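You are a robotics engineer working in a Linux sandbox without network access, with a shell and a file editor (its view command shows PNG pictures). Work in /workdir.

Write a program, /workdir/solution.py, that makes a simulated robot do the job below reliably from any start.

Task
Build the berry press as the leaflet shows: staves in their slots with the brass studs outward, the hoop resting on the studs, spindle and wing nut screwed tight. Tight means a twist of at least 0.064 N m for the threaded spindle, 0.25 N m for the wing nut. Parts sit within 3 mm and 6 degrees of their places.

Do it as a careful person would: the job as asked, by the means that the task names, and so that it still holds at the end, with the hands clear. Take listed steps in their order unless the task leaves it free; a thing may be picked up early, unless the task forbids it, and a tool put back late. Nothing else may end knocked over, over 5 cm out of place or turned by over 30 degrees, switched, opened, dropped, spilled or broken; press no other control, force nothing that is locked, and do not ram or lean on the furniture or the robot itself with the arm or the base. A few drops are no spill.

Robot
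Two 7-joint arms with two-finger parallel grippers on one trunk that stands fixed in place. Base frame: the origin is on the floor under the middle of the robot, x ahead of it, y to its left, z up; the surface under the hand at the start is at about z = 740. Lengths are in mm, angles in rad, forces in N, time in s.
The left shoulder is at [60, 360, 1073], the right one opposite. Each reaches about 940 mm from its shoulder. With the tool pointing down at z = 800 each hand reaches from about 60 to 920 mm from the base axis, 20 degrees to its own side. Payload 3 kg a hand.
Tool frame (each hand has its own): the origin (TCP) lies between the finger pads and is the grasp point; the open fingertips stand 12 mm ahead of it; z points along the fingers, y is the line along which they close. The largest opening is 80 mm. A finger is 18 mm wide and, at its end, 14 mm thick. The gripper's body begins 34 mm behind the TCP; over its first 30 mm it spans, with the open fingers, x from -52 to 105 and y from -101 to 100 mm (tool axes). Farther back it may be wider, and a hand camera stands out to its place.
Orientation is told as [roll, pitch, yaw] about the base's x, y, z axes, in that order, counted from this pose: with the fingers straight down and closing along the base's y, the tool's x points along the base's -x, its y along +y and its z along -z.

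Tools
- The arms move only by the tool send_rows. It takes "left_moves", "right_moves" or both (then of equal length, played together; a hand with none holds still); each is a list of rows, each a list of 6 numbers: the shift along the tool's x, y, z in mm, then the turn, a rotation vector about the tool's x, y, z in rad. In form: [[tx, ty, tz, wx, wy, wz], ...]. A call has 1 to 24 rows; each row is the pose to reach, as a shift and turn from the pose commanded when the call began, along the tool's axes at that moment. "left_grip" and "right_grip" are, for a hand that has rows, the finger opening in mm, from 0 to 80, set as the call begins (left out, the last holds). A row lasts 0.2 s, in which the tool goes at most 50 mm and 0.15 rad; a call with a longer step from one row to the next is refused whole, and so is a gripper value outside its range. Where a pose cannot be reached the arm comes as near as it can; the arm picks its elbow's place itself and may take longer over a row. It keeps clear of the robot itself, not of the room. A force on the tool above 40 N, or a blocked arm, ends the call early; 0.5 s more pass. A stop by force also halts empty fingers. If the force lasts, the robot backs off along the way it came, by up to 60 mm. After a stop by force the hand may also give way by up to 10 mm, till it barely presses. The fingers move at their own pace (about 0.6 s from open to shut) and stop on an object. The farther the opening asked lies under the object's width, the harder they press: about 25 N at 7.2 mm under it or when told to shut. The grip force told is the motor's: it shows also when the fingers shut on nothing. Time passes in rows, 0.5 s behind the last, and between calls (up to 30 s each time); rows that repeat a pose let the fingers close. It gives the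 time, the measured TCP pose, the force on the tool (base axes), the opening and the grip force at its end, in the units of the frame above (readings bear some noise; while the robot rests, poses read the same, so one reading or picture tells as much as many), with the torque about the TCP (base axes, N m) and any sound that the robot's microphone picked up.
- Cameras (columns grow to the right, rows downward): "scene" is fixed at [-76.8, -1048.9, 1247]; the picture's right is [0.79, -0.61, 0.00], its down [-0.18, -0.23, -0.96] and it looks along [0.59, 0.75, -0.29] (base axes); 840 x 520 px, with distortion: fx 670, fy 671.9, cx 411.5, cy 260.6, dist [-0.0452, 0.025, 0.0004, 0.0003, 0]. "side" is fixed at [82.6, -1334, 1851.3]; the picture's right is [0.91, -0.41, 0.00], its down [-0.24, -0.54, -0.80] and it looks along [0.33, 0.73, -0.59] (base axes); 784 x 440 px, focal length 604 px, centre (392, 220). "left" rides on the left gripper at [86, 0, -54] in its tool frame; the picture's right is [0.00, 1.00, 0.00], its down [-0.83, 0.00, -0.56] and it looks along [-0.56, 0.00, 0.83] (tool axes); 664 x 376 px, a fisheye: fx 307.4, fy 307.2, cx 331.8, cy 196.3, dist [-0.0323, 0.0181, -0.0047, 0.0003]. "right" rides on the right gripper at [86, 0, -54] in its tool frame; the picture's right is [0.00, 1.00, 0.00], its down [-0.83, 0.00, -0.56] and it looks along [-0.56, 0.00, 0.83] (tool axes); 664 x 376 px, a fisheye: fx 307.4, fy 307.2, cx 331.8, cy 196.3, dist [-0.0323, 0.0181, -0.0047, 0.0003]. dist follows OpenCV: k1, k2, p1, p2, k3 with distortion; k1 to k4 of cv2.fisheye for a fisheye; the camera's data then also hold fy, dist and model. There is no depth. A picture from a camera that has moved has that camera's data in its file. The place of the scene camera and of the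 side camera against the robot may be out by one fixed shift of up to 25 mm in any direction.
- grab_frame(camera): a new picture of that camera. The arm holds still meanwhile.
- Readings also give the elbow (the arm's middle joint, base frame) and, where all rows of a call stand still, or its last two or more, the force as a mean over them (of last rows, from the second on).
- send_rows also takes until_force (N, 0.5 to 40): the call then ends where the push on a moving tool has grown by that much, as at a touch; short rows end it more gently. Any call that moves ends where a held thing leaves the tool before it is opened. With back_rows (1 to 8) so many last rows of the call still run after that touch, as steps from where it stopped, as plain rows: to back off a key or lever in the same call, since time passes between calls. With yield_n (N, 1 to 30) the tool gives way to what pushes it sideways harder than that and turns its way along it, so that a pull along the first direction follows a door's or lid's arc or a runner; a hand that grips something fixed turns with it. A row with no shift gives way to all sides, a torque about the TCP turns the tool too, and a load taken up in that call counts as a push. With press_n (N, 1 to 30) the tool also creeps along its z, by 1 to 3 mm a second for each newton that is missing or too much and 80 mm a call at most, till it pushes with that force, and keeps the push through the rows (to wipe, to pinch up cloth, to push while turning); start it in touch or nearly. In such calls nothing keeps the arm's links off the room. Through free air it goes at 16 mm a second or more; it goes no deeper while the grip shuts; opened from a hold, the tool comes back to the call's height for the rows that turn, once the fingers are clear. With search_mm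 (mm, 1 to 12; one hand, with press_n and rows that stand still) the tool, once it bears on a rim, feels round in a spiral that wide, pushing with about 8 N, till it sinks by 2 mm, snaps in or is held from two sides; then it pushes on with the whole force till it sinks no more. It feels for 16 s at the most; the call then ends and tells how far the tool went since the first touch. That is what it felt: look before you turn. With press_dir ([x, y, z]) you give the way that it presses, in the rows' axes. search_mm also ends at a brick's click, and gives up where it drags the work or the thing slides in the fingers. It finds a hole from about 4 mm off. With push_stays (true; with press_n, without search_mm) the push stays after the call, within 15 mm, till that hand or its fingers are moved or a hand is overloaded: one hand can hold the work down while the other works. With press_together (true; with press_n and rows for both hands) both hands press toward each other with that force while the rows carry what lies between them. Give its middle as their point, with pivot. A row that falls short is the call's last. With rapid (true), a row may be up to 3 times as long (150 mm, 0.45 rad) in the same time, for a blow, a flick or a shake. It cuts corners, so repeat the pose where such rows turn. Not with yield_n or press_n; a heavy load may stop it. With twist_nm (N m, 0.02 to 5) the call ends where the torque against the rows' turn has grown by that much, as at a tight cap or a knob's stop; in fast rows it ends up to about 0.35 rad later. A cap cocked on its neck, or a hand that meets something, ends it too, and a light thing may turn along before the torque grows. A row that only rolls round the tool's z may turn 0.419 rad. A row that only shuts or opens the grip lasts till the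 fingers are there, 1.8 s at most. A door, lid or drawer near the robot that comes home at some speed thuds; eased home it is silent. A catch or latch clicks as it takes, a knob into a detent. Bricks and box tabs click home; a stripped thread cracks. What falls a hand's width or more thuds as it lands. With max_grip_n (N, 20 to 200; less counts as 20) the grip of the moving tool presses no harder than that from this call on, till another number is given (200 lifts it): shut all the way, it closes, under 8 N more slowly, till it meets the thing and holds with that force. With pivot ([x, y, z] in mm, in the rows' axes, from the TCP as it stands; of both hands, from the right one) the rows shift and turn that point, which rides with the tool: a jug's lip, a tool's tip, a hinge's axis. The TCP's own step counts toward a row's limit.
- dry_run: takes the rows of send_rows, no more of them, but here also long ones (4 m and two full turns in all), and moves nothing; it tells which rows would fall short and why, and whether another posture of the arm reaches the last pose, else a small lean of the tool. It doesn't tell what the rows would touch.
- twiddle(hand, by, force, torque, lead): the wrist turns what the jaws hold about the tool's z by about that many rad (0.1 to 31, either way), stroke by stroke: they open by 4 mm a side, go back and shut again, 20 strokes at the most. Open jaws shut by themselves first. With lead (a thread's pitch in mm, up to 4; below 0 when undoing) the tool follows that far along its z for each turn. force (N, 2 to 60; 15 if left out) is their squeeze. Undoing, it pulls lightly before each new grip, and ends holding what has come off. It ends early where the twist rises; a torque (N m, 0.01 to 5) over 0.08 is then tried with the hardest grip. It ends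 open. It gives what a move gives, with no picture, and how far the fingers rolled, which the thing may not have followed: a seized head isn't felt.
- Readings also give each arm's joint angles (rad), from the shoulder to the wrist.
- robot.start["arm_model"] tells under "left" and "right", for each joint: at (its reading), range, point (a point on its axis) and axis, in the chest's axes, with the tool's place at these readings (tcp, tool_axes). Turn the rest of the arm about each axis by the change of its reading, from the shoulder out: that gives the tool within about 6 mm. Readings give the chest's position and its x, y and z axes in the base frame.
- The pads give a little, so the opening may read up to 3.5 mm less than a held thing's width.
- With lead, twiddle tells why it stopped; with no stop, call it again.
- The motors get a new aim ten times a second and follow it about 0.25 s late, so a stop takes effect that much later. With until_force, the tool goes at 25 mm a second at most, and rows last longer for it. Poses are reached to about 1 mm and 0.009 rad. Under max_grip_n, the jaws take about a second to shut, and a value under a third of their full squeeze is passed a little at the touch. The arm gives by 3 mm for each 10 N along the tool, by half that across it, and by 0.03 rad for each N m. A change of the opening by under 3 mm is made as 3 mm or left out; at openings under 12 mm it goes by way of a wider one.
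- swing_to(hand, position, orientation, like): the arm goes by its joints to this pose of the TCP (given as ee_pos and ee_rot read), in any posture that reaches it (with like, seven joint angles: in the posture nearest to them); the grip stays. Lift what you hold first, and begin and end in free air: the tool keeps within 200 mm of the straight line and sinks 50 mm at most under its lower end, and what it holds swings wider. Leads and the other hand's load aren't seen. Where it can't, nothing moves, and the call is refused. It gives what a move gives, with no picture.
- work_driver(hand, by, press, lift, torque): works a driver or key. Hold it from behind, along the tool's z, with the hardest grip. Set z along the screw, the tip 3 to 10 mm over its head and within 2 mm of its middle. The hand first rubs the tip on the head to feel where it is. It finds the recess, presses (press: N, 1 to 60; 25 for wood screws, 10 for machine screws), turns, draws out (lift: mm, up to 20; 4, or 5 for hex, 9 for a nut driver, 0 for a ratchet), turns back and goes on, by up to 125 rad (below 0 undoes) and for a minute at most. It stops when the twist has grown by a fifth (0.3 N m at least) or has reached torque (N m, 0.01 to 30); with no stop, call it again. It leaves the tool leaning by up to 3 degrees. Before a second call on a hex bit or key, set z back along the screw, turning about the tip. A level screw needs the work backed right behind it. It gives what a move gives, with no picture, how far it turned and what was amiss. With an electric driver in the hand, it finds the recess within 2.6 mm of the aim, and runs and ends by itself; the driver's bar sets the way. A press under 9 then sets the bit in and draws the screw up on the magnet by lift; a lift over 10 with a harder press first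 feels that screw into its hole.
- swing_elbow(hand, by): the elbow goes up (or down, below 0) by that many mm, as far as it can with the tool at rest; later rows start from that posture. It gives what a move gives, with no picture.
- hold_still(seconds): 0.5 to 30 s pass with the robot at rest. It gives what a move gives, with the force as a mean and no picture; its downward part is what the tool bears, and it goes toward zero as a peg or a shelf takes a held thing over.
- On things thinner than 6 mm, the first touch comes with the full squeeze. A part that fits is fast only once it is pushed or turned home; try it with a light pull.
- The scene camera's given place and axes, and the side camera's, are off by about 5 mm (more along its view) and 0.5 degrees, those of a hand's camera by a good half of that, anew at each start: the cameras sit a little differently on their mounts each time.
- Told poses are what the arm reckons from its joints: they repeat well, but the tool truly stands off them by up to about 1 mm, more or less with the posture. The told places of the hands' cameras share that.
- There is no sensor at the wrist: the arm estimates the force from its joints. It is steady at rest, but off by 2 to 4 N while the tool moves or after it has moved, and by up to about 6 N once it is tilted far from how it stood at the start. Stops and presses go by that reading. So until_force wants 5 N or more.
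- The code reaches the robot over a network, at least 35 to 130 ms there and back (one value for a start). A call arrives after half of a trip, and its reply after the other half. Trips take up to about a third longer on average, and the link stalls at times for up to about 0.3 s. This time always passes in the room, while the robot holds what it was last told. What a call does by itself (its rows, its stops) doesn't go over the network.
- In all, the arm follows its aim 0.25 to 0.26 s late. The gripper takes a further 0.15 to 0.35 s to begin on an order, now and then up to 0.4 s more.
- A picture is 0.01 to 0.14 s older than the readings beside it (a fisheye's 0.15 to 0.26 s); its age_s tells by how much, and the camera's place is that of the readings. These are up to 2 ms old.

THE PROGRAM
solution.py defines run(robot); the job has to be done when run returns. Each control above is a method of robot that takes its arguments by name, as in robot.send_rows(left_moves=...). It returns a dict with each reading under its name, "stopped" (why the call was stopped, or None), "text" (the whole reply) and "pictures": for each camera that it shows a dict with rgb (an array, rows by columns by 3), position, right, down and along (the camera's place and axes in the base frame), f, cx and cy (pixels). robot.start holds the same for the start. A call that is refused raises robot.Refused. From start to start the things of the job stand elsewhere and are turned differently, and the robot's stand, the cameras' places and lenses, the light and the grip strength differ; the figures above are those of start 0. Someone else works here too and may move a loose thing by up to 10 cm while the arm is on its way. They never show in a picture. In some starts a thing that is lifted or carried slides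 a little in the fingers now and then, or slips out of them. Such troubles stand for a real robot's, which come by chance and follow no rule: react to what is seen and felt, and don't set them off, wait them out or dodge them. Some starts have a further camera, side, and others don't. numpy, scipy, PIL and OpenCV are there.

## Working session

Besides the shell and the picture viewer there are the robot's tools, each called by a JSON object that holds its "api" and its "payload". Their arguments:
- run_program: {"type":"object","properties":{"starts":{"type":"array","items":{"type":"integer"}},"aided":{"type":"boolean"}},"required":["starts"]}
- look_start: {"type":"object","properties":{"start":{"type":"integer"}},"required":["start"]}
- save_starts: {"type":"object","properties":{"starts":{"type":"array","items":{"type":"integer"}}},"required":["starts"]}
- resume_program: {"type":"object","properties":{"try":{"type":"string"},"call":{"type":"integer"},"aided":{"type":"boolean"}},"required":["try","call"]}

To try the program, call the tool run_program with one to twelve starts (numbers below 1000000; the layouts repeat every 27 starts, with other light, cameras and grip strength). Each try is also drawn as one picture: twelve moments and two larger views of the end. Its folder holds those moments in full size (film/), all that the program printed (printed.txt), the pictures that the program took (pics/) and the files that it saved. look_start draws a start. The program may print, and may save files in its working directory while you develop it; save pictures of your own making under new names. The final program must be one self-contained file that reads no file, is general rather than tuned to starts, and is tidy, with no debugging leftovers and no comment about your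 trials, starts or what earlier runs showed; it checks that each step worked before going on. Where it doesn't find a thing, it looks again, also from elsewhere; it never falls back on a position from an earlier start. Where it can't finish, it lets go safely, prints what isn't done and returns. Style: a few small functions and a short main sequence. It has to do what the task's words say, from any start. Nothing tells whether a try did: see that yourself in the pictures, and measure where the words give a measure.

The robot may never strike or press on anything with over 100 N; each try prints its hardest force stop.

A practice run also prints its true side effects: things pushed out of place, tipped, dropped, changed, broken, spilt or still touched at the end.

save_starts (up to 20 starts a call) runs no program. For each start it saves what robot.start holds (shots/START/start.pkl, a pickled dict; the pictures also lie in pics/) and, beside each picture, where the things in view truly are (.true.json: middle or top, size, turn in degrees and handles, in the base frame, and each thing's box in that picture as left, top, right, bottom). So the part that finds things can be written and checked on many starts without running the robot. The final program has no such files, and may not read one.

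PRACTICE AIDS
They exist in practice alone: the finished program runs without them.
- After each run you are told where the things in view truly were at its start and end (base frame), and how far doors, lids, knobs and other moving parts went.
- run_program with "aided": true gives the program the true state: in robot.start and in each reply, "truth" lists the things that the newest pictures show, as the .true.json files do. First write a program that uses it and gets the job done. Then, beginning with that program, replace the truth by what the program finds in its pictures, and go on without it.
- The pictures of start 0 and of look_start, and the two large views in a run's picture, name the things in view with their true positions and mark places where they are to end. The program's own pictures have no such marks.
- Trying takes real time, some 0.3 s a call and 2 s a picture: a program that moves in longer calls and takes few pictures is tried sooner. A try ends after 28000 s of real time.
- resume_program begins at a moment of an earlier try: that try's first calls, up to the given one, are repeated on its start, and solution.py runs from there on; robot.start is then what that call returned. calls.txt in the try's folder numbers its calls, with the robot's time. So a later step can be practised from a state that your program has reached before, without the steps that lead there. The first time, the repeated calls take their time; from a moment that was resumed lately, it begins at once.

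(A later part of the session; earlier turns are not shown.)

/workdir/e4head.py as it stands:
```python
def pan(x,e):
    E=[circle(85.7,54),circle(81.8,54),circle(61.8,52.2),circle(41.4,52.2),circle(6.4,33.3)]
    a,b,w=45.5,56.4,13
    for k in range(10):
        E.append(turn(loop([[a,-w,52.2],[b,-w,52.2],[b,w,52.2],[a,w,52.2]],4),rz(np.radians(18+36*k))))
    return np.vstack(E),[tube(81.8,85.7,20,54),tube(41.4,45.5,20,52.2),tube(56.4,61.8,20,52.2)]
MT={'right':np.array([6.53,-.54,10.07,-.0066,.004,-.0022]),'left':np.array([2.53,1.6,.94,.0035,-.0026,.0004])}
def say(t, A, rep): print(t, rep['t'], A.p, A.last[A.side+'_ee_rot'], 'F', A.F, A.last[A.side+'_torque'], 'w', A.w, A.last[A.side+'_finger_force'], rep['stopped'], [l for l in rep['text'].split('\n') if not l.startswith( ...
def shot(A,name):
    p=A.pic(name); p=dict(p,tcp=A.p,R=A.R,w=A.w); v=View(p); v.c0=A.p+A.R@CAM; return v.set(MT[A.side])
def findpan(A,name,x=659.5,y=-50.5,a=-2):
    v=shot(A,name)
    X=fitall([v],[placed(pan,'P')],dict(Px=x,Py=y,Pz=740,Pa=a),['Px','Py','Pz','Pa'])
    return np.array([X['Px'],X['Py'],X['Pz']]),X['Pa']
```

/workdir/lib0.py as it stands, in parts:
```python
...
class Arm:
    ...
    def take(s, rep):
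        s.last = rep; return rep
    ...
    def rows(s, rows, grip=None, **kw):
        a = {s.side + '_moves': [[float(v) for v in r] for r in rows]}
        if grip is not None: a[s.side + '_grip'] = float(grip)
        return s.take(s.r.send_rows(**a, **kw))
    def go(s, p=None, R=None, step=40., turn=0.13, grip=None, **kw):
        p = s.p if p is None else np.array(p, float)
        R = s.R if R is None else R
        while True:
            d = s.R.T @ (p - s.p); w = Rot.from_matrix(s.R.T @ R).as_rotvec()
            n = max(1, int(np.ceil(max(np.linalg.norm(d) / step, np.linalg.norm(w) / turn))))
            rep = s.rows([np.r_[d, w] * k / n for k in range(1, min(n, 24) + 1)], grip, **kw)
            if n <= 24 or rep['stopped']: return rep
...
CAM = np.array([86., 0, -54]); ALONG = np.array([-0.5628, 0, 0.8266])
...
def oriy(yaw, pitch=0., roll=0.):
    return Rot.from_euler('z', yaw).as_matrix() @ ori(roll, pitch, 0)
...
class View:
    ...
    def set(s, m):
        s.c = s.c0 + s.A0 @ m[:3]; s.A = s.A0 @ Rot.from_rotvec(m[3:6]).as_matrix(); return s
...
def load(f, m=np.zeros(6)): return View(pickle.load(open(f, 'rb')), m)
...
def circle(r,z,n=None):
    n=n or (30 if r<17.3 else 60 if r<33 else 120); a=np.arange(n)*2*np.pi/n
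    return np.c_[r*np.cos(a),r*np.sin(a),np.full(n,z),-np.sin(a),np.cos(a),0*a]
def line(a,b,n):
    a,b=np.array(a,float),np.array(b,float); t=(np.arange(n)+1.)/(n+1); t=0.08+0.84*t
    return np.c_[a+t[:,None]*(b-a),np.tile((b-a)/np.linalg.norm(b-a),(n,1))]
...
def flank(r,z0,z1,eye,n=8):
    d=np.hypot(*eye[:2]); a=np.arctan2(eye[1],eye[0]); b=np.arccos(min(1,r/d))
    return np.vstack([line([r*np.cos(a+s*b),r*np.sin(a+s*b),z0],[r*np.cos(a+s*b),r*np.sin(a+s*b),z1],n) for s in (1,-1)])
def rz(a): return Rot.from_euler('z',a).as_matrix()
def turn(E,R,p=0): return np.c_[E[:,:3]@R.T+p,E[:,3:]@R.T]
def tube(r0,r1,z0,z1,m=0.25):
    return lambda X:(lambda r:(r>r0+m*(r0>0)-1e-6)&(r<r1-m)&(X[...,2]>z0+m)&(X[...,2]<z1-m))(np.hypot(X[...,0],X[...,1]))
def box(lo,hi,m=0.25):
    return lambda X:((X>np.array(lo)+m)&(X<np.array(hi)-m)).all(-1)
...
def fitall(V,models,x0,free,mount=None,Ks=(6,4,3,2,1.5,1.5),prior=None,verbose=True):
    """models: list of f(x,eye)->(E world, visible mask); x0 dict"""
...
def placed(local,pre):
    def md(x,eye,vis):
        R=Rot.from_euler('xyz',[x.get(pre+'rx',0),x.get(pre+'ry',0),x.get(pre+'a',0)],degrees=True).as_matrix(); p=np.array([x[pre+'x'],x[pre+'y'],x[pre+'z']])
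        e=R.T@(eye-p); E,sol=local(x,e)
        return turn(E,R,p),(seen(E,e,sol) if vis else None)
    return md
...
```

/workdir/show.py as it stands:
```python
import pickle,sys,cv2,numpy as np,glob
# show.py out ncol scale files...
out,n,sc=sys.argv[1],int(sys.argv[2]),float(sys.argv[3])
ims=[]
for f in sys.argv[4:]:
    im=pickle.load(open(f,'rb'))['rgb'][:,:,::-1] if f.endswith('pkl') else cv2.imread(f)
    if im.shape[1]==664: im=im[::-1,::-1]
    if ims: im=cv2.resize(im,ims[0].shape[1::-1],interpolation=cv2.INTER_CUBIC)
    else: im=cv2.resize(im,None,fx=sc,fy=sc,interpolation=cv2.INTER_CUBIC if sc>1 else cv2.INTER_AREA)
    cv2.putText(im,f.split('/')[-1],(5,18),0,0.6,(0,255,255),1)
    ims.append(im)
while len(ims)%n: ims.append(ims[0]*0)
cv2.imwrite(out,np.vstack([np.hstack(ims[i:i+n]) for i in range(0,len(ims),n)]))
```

View /workdir/v/a.png

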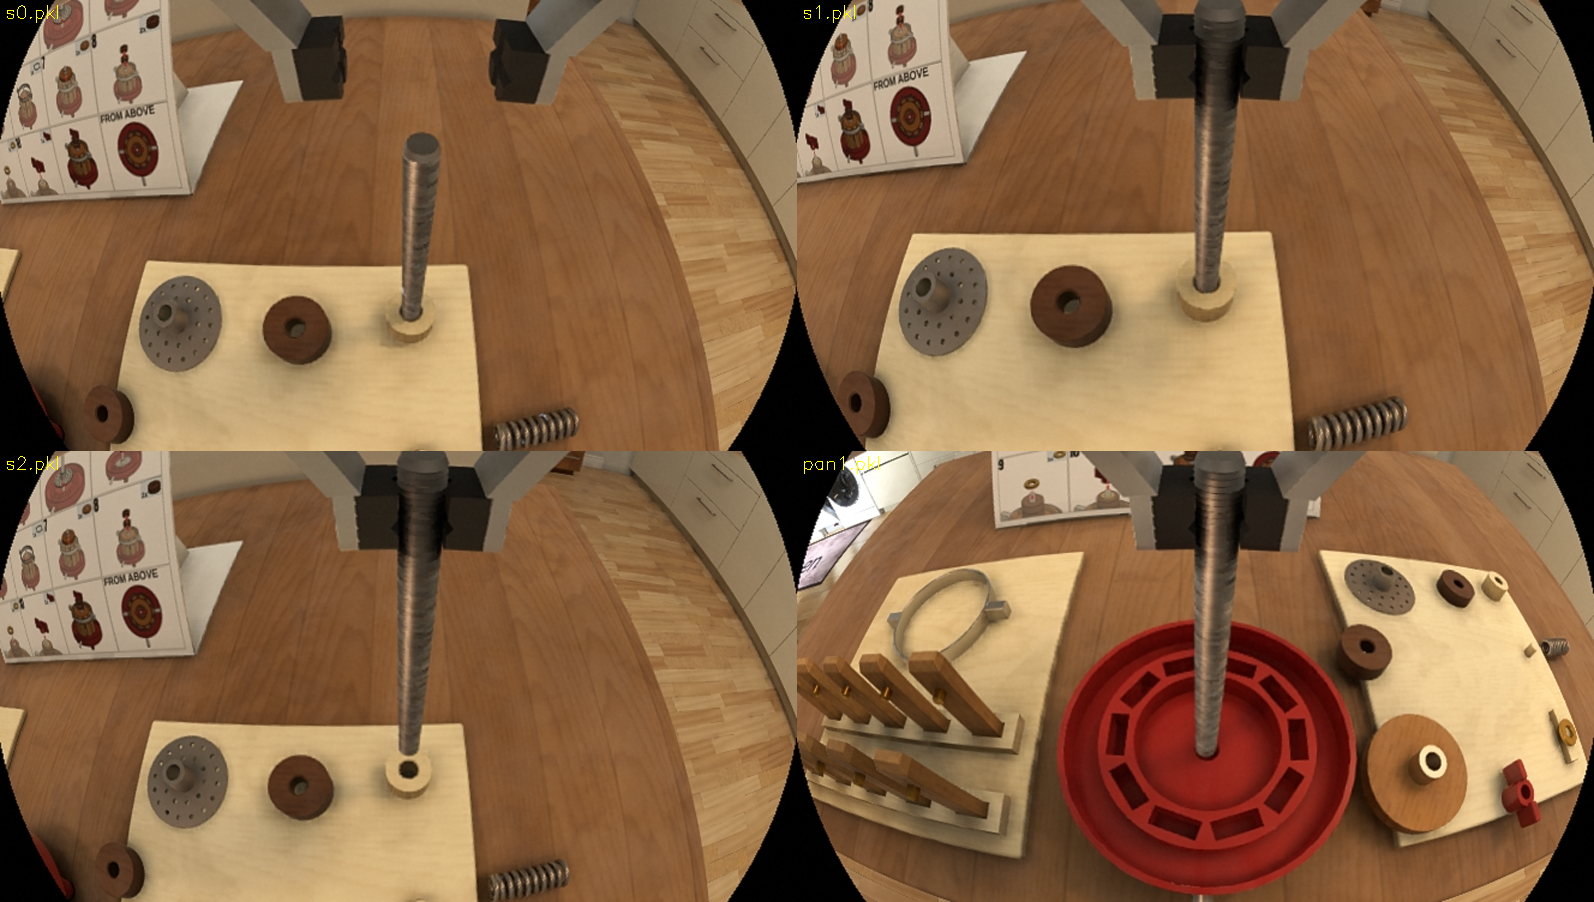

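```bash
cd /workdir; tail -2 runs/007_start27/calls.txt; cat >> e4head.py <<'E'
def servo(A,tip,target,tol=0.25,n=8):
    for k in range(n):
        e=np.array(target)-(A.p+A.R@tip)
        if np.hypot(*e[:2])<tol and abs(e[2])<1: break
        d=A.R.T@e; up=A.R.T@[0,0,1]
        A.rows([np.r_[d+6*up,0,0,0],np.r_[d+3*up,0,0,0],np.r_[d,0,0,0]])
    print('servo',k,np.round(e,2))
def rod(x,e):
    return np.vstack([circle(4.5,168),circle(6,166.5),circle(6,1.5),flank(5.9,0,168,e,40)]),[tube(0,6,0,168)]
E
(cat base.py; sed 1d vis0.py; sed 1d eng0.py; cat e4head.py) > lib0.py
cat > exp6.py <<'E'
def run(robot):
    R = Arm(robot, 'right'); L = Arm(robot, 'left')
    R.take(robot.hold_still(seconds=.5))
    c,a=findpan(R,'pan0')
    v=load('pan0.pkl'); v.c0=R.p+R.R@CAM; v.set(MT['right'])
    p=R.p+R.R@[0,0,155]
    X=fitall([v],[placed(rod,'s')],dict(sx=p[0],sy=p[1],sz=p[2],srx=0,sry=0),['sx','sy','srx','sry'])
    tip=R.R.T@(np.array([X['sx'],X['sy'],X['sz']])-R.p); print('tip',tip)
    servo(R,tip,c+[0,0,36])
    say('down',R,R.go(R.p+[0,0,-15],until_force=7)); shot(R,'d0')
    say('hold',R,R.take(robot.hold_still(seconds=.5)))
    rep=R.take(robot.twiddle(hand='right',by=6.3,force=30,lead=1.75)); say('tw',R,rep); shot(R,'d1')
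    for k in range(4):
        rep=R.take(robot.twiddle(hand='right',by=20,force=30,lead=1.75,torque=0.1)); say('tw',R,rep); shot(R,'d2%d'%k)
E
cat lib0.py exp6.py > solution.py
```

```text
70 70.0 s send_rows
71 70.0 s grab_frame
```

{"api": "resume_program", "payload": {"try": "007_start27", "call": 71}}

```text
start 27: the program ran to its end; ended at 214 s after 17 calls; force stops 0; side effects: none; picture: runs/009_start27/film.png
truly, at the start (base frame, mm): berry press pan middle [842.0, -42.0, 767.0], turned -90.0 degrees; oak stave middle [605.0, 313.0, 800.0], turned -89.0 degrees; oak stave middle [606.0, 261.0, 800.0], turned -89.0 degrees; oak stave middle [607.0, 209.0, 800.0], turned -89.0 degrees; oak stave middle [608.0, 157.0, 800.0], turned -89.0 degrees; oak stave middle [609.0, 105.0, 800.0], turned -89.0 degrees; oak stave middle [665.0, 314.0, 800.0], turned -89.0 degrees; oak stave middle [666.0, 262.0, 800.0], turned -89.0 degrees; oak stave middle [667.0, 210.0, 800.0], turned -89.0 degrees; oak stave middle [668.0, 158.0, 800.0], turned -89.0 degrees; oak stave middle [669.0, 106.0, 800.0], turned -89.0 degrees; steel hoop middle [793.0, 212.0, 758.0], turned -89.0 degrees; strainer disc middle [835.0, -232.0, 761.0], turned -89.0 degrees; return spring middle [765.0, -495.0, 751.0], turned 4.0 degrees; pressure plate middle [640.0, -201.0, 765.0], turned -32.0 degrees; dark spacer middle [837.0, -335.0, 758.0], turned -89.0 degrees
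truly, at the end (base frame, mm): berry press pan middle [644.0, -51.0, 767.0], turned -92.0 degrees; oak stave middle [605.0, 313.0, 800.0], turned -89.0 degrees; oak stave middle [606.0, 261.0, 800.0], turned -89.0 degrees; oak stave middle [607.0, 209.0, 800.0], turned -89.0 degrees; oak stave middle [608.0, 157.0, 800.0], turned -89.0 degrees; oak stave middle [609.0, 105.0, 800.0], turned -89.0 degrees; oak stave middle [665.0, 314.0, 800.0], turned -89.0 degrees; oak stave middle [666.0, 262.0, 800.0], turned -89.0 degrees; oak stave middle [667.0, 210.0, 800.0], turned -89.0 degrees; oak stave middle [668.0, 158.0, 800.0], turned -89.0 degrees; oak stave middle [669.0, 106.0, 800.0], turned -89.0 degrees; steel hoop middle [793.0, 212.0, 758.0], turned -89.0 degrees; strainer disc middle [835.0, -232.0, 761.0], turned -89.0 degrees; return spring middle [765.0, -495.0, 751.0], turned 4.0 degrees; pressure plate middle [640.0, -201.0, 765.0], turned -32.0 degrees; dark spacer middle [837.0, -335.0, 758.0], turned -89.0 degrees
Px=659.66(0.03) Py=-50.19(0.02) Pz=740.21(0.05) Pa=-1.91(0.04) med 0.14 660
sx=659.06(0.15) sy=-49.19(0.08) srx=-0.29(0.05) sry=-0.68(0.07) med 0.175 100
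tip [  0.337   1.015 154.998]
servo 2 [0.1  0.21 0.01]
down 74.9 [660.5 -51.1 924.3] [-0.002, 0.002, 0.0] F [-0.8 -1.1  1.4] [0.1, -0.12, 0.09] w 11.6 39.9 stopped in row 1 (right hand): the force on the tool changed by as much as was asked; the commanded pose now lies on the row's line, as far along as the tool got ["stopped in row 1 (right hand): the force on the tool changed by as much as was asked; the commanded pose now lies on the row's line, as far along as the tool got"]
hold 76.0 [660.5 -51.1 924.3] [-0.002, 0.002, 0.0] F [-0.9 -1.1  1.4] [0.1, -0.12, 0.11] w 11.6 40.2 None []
tw 104.2 [659.3 -51.1 922.6] [-0.002, 0.009, -0.026] F [ 0.4 -2.   0.4] [0.33, 0.04, 0.03] w 19.7 0.0 None ['fingers rolled: 6.301', 'strokes: 4']
tw 168.0 [659.5 -51.  917.4] [-0.007, -0.003, -1.773] F [-0.6 -0.8 -0.2] [0.4, -0.19, -0.08] w 19.7 0.1 None ['fingers rolled: 17.453', 'strokes: 7']
tw 190.3 [659.  -51.2 916.6] [-0.002, 0.012, 0.08] F [ 0.2 -0.3  1.2] [0.02, 0.06, 0.02] w 19.7 0.0 the twist at the wrist rose to the torque asked for ['fingers rolled: 1.117', 'strokes: 3', 'stopped: the twist at the wrist rose to the torque asked for']
tw 202.0 [659.  -51.2 916.6] [0.0, 0.012, 0.026] F [-0.1 -0.3  0.6] [0.07, -0.08, 0.17] w 19.7 0.2 the twist at the wrist rose to the torque asked for ['fingers rolled: 0.017', 'strokes: 2', 'stopped: the twist at the wrist rose to the torque asked for']
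tw 213.7 [658.9 -51.2 916.6] [0.0, 0.012, 0.016] F [1.2 0.7 0.7] [0.02, -0.08, 0.05] w 19.4 0.1 the twist at the wrist rose to the torque asked for ['fingers rolled: 0.017', 'strokes: 2', 'stopped: the twist at the wrist rose to the torque asked for']
```

```bash
cd /workdir
tail -1 runs/009_start27/calls.txt; cat >> e4head.py <<'E'
def strainer(x,e):
    return np.vstack([circle(40.5,2.8),circle(11,22),circle(6.7,22),flank(11,2.8,22,e)]),[tube(6.7,40.5,0,2.8),tube(6.7,11,0,22)]
def stave(x,e):
    w,t=12.5,5
    E=[line([-t,-w,94],[-t,w,94],8),line([-t,-w,0],[-t,w,0],8)]
    for a in (t,-t):
        for b in (w,-w): E.append(line([a,b,2],[a,b,86],24))
    st=turn(circle(3.5,0),Rot.from_euler('y',90,degrees=True).as_matrix(),np.array([-13,0,75]))
    return np.vstack(E+[st]),[box([-t,-w,0],[t,w,94])]
def still(A): return A.take(A.r.hold_still(seconds=.5))
E
(cat base.py; sed 1d vis0.py; sed 1d eng0.py; cat e4head.py) > lib0.py
cat > exp7.py <<'E'
def run(robot):
    R = Arm(robot, 'right'); L = Arm(robot, 'left'); Rm=oriy(0)
    R.go(R.p+[0,0,50],Rm,grip=40); still(R)
    c,a=findpan(R,'pan0')
    v=load('pan0.pkl'); v.c0=R.p+R.R@CAM; v.set(MT['right'])
    X=fitall([v],[placed(rod,'s')],dict(sx=c[0],sy=c[1],sz=761.6,srx=0,sry=0),['sx','sy','sz'])
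    s=np.array([835.2,-231.6,0])
    R.go(s+[0,0,970],Rm); R.go(s+[0,0,800],Rm,grip=40); say('dn',R,R.go(s+[0,0,766.5],Rm,step=15))
    say('grip',R,R.rows([[0]*6],grip=0)); say('up',R,R.go(s+[0,0,970],Rm)); R.go(c+[0,0,215],Rm); still(R)
    v=shot(R,'st0'); p=R.p+[0,0,-16.5]
    X=fitall([v],[placed(strainer,'s')],dict(sx=p[0],sy=p[1],sz=p[2],srx=0,sry=0),['sx','sy','sz','srx','sry'])
    tip=R.R.T@(np.array([X['sx'],X['sy'],X['sz']])-R.p); print('tip',tip)
    servo(R,tip,c+[0,0,193])
    say('down',R,R.go(R.p+[0,0,-47],until_force=7)); still(R); shot(R,'st1')
    say('open',R,R.rows([[0]*6]*3,grip=40)); R.go(R.p+[0,0,70]); still(R); shot(R,'st2')
    R.go([600,-350,1000],Rm)
    s=np.array([612.5,105.2,0])
    L.go(s+[0,0,900],Rm,grip=38); say('dn',L,L.go(s+[0,0,849],Rm,step=15)); shot(L,'v0')
    say('grip',L,L.rows([[0]*6],grip=0)); say('up',L,L.go(s+[0,0,900],Rm,step=15)); L.go(s+[0,0,980],Rm); still(L); shot(L,'v1')
    yaw=np.radians(a-18); Rm=oriy(yaw); u=-rz(yaw)[:,0]
    L.go(c+51*u+[0,0,240],Rm); L.go(c+51*u+[0,0,165],Rm); still(L)
    c,a=findpan(L,'pan1')
E
cat lib0.py exp7.py > solution.py
```

```text
88 213.8 s grab_frame
```

{"api": "resume_program", "payload": {"try": "009_start27", "call": 88}}

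```text
start 27: the program ran to its end; ended at 257 s after 39 calls; force stops 0; side effects: bp stave4 is still touched; picture: runs/010_start27/film.png
truly, at the start (base frame, mm): berry press pan middle [842.0, -42.0, 767.0], turned -90.0 degrees; oak stave middle [605.0, 313.0, 800.0], turned -89.0 degrees; oak stave middle [606.0, 261.0, 800.0], turned -89.0 degrees; oak stave middle [607.0, 209.0, 800.0], turned -89.0 degrees; oak stave middle [608.0, 157.0, 800.0], turned -89.0 degrees; oak stave middle [609.0, 105.0, 800.0], turned -89.0 degrees; oak stave middle [665.0, 314.0, 800.0], turned -89.0 degrees; oak stave middle [666.0, 262.0, 800.0], turned -89.0 degrees; oak stave middle [667.0, 210.0, 800.0], turned -89.0 degrees; oak stave middle [668.0, 158.0, 800.0], turned -89.0 degrees; oak stave middle [669.0, 106.0, 800.0], turned -89.0 degrees; steel hoop middle [793.0, 212.0, 758.0], turned -89.0 degrees; strainer disc middle [835.0, -232.0, 761.0], turned -89.0 degrees; return spring middle [765.0, -495.0, 751.0], turned 4.0 degrees; pressure plate middle [640.0, -201.0, 765.0], turned -32.0 degrees; dark spacer middle [837.0, -335.0, 758.0], turned -89.0 degrees
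truly, at the end (base frame, mm): berry press pan middle [644.0, -51.0, 767.0], turned -92.0 degrees; oak stave middle [605.0, 313.0, 800.0], turned -89.0 degrees; oak stave middle [606.0, 261.0, 800.0], turned -89.0 degrees; oak stave middle [607.0, 209.0, 800.0], turned -89.0 degrees; oak stave middle [608.0, 157.0, 800.0], turned -89.0 degrees; oak stave middle [608.0, -32.0, 855.0], turned -109.0 degrees; oak stave middle [665.0, 314.0, 800.0], turned -89.0 degrees; oak stave middle [666.0, 262.0, 800.0], turned -89.0 degrees; oak stave middle [667.0, 210.0, 800.0], turned -89.0 degrees; oak stave middle [668.0, 158.0, 800.0], turned -89.0 degrees; oak stave middle [669.0, 106.0, 800.0], turned -89.0 degrees; steel hoop middle [793.0, 212.0, 758.0], turned -89.0 degrees; strainer disc middle [660.0, -52.0, 785.0], turned -89.0 degrees; return spring middle [765.0, -495.0, 751.0], turned 4.0 degrees; pressure plate middle [640.0, -201.0, 765.0], turned -32.0 degrees; dark spacer middle [837.0, -335.0, 758.0], turned -89.0 degrees
Px=659.87(0.03) Py=-50.52(0.02) Pz=740.05(0.06) Pa=-1.91(0.05) med 0.143 662
sx=661.52(0.35) sy=-50.51(0.04) sz=760.14(0.45) med 0.28 130
dn 221.2 [ 835.4 -231.2  766.2] [-0.002, -0.002, 0.005] F [ 0.3 -0.5  0.5] [0.13, 0.0, 0.25] w 39.4 0.0 None []
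grip 222.3 [ 835.2 -231.2  766. ] [-0.004, -0.002, 0.003] F [ 0.3 -0.1  0.5] [0.18, 0.17, 0.28] w 22.0 40.1 None []
up 224.2 [ 835.5 -232.3  970.4] [0.004, 0.002, 0.003] F [-1.1 -1.6 -0.6] [0.32, -0.15, -0.1] w 22.0 40.1 None []
sx=661.44(0.08) sy=-49.02(0.03) sz=938.49(0.04) srx=-0.20(0.09) sry=-0.08(0.16) med 0.214 125
tip [-0.605  1.311 16.   ]
servo 7 [0.43 0.5  0.36]
down 238.8 [659.6 -51.2 902.4] [-0.002, 0.004, 0.0] F [ 0.8 -1.1 -1.5] [0.36, -0.08, 0.43] w 22.0 39.9 None []
open 241.5 [659.6 -51.2 902. ] [-0.002, 0.004, 0.0] F [ 1.  -1.3 -0.1] [0.39, -0.13, 0.34] w 40.0 0.0 None ['heard: thud']
dn 248.5 [612.1 105.4 849.4] [-0.002, -0.002, -0.003] F [-0.9  1.2 -0.6] [0.07, 0.02, 0.16] w 38.3 0.1 None []
grip 249.7 [612.1 105.6 849.5] [-0.002, 0.0, -0.003] F [-1.2  1.2 -0.3] [0.12, -0.03, 0.08] w 24.1 40.2 None []
up 251.1 [612.6 104.9 899.8] [-0.002, -0.002, -0.003] F [-0.5  0.5 -0.7] [0.14, 0.02, -0.02] w 24.1 40.0 None []
Px=659.81(0.04) Py=-51.29(0.03) Pz=739.85(0.06) Pa=-2.09(0.05) med 0.144 468
```

```bash
cd /workdir; D=runs/010_start27; python3 show.py v/a.png 2 1.3 $D/st0.pkl $D/st2.pkl $D/v1.pkl $D/pan1.pkl
```

```text
(no output)
```

View /workdir/v/a.png

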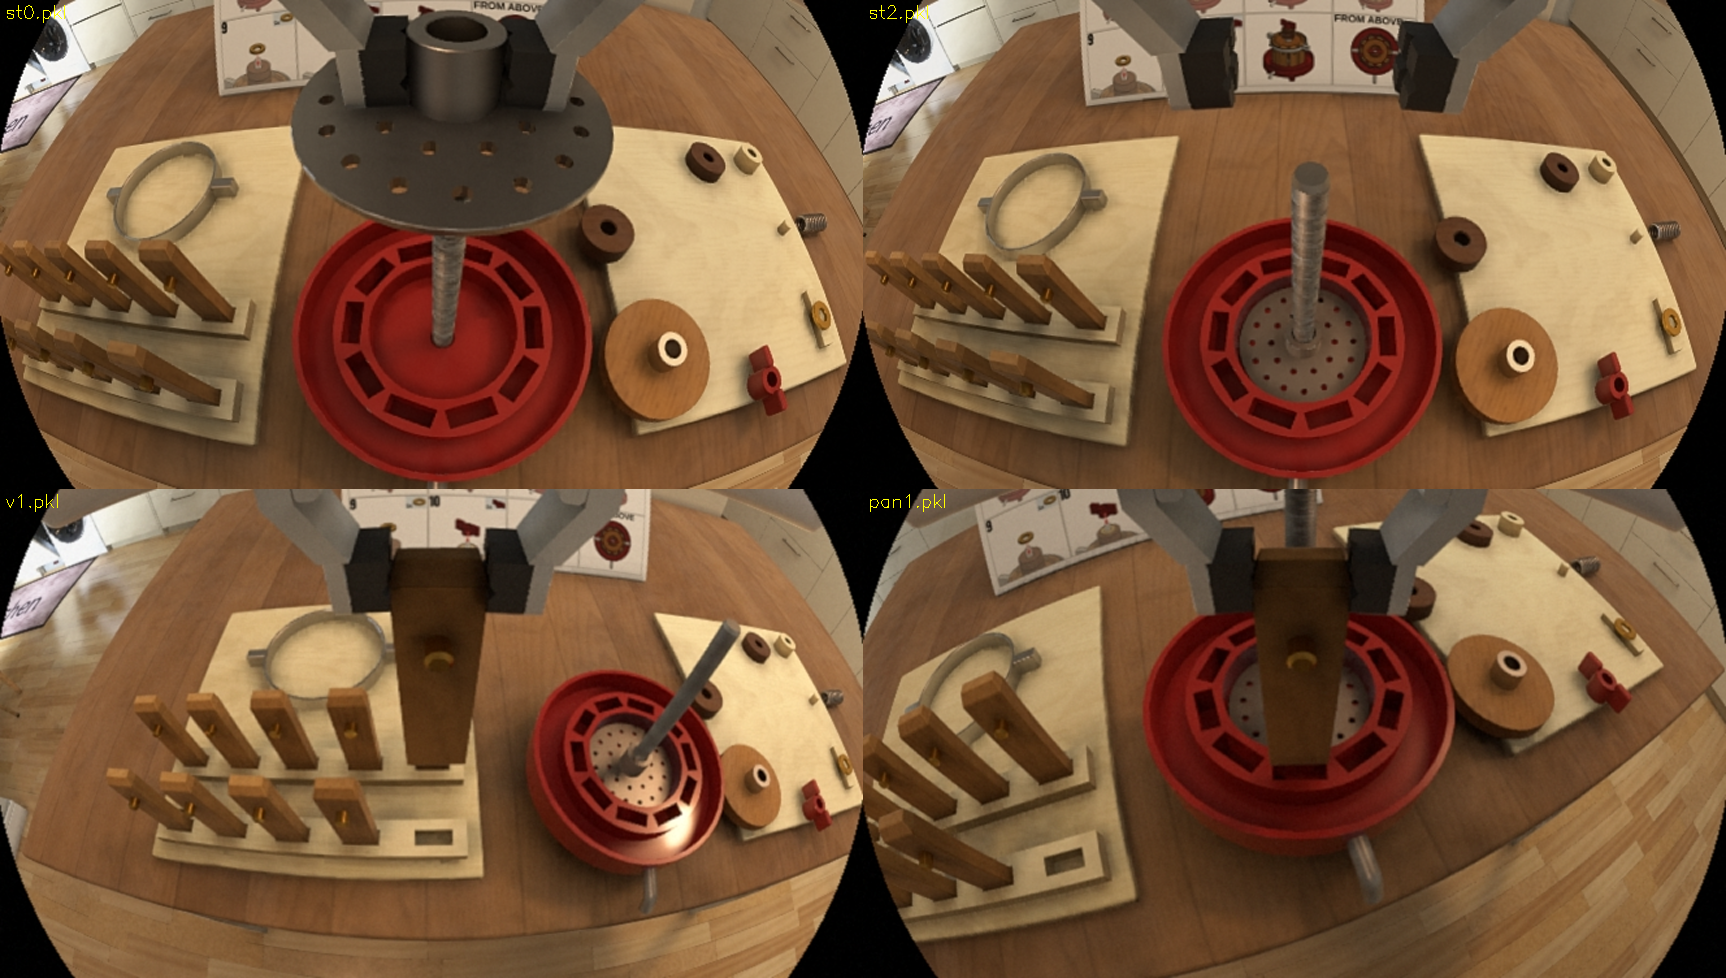

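```bash
cd /workdir; ls; wc -l *.py; cat base.py vis0.py
```

```text
base.py
cal0.py
e4head.py
eng0.py
exp1.py
exp2.py
exp3.py
exp4.py
exp5.py
exp6.py
exp7.py
g.py
lib0.py
m27.npy
meas1.py
meas2.py
meas3.py
mont.py
pics
runs
shots
show.py
solution.py
start0
summ.py
v
vis0.py
x1.pkl
x2.pkl
x3.pkl
   43 base.py
   56 cal0.py
   33 e4head.py
   97 eng0.py
   12 exp1.py
   54 exp2.py
   26 exp3.py
   13 exp4.py
   19 exp5.py
   14 exp6.py
   22 exp7.py
   14 g.py
  201 lib0.py
   23 meas1.py
   39 meas2.py
   39 meas3.py
   12 mont.py
   13 show.py
  223 solution.py
   16 summ.py
   30 vis0.py
  999 total
import numpy as np, cv2, pickle, time
from scipy.spatial.transform import Rotation as Rot
R0 = np.diag([-1.0, 1.0, -1.0])
def ori(roll=0., pitch=0., yaw=0.):
    return Rot.from_euler('xyz', [roll, pitch, yaw]).as_matrix() @ R0
class Arm:
    def __init__(s, robot, side):
        s.r, s.side, s.last = robot, side, robot.start
    def take(s, rep):
        s.last = rep; return rep
    @property
    def p(s): return np.array(s.last[s.side + '_ee_pos'], float)
    @property
    def R(s): return ori(*s.last[s.side + '_ee_rot'])
    @property
    def F(s): return np.array(s.last[s.side + '_force'], float)
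    @property
    def w(s): return s.last[s.side + '_width']
    @property
    def q(s): return np.array(s.last[s.side + '_joint angles'])
    def rows(s, rows, grip=None, **kw):
        a = {s.side + '_moves': [[float(v) for v in r] for r in rows]}
        if grip is not None: a[s.side + '_grip'] = float(grip)
        return s.take(s.r.send_rows(**a, **kw))
    def go(s, p=None, R=None, step=40., turn=0.13, grip=None, **kw):
        p = s.p if p is None else np.array(p, float)
        R = s.R if R is None else R
        while True:
            d = s.R.T @ (p - s.p); w = Rot.from_matrix(s.R.T @ R).as_rotvec()
            n = max(1, int(np.ceil(max(np.linalg.norm(d) / step, np.linalg.norm(w) / turn))))
            rep = s.rows([np.r_[d, w] * k / n for k in range(1, min(n, 24) + 1)], grip, **kw)
            if n <= 24 or rep['stopped']: return rep
    def pic(s, name=None):
        rep = s.r.grab_frame(camera=s.side)
        p = rep['pictures'][s.side]
        if name: pickle.dump(dict(p, tcp=s.p, R=s.R, w=s.w), open(name + '.pkl', 'wb'))
        return p
CAM = np.array([86., 0, -54]); ALONG = np.array([-0.5628, 0, 0.8266])
def view(arm, T, dist, R, off=0.):
    a = Rot.from_rotvec([0, off, 0]).apply(ALONG)
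    return np.array(T, float) - R @ (CAM + dist * a)
def oriy(yaw, pitch=0., roll=0.):
    return Rot.from_euler('z', yaw).as_matrix() @ ori(roll, pitch, 0)
from base import *
import glob
from scipy.optimize import least_squares
class View:
    def __init__(s, pic, mount=np.zeros(6)):
        s.pic = pic; s.rgb = pic['rgb']
        A = np.array([pic['right'], pic['down'], pic['along']], float).T
        u, _, vt = np.linalg.svd(A); s.A0 = u @ vt; s.c0 = np.array(pic['position'], float)
        s.f = np.array([pic['f'], pic.get('fy', pic['f'])]); s.pp = np.array([pic['cx'], pic['cy']]); s.k = np.array(pic['dist'])
        s.set(mount)
    def set(s, m):
        s.c = s.c0 + s.A0 @ m[:3]; s.A = s.A0 @ Rot.from_rotvec(m[3:6]).as_matrix(); return s
    def proj(s, P):
        q = (np.asarray(P, float) - s.c) @ s.A
        r = np.hypot(q[..., 0], q[..., 1]) + 1e-9; t = np.arctan2(r, q[..., 2]); t2 = t * t
        td = t * (1 + t2 * (s.k[0] + t2 * (s.k[1] + t2 * (s.k[2] + t2 * s.k[3]))))
        return q[..., :2] * (td / r)[..., None] * s.f + s.pp
    def ray(s, uv):
        d = (np.asarray(uv, float) - s.pp) / s.f; td = np.linalg.norm(d, axis=-1) + 1e-9; t = td.copy()
        for _ in range(6):
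            t2 = t * t; t = td / (1 + t2 * (s.k[0] + t2 * (s.k[1] + t2 * (s.k[2] + t2 * s.k[3]))))
        return np.concatenate([d * (np.sin(t) / td)[..., None], np.cos(t)[..., None]], -1) @ s.A.T
    def hit(s, uv, z):
        d = s.ray(uv); return s.c + d * ((z - s.c[2]) / d[..., 2])[..., None]
    def ortho(s, c, z, half, res):
        g = np.arange(-half, half, res)
        P = np.stack(np.broadcast_arrays(c[0] - g[:, None], c[1] - g[None, :], z), -1)
        uv = s.proj(P).astype(np.float32)
        return cv2.remap(s.rgb, uv[..., 0], uv[..., 1], cv2.INTER_CUBIC), P, uv
def load(f, m=np.zeros(6)): return View(pickle.load(open(f, 'rb')), m)
```

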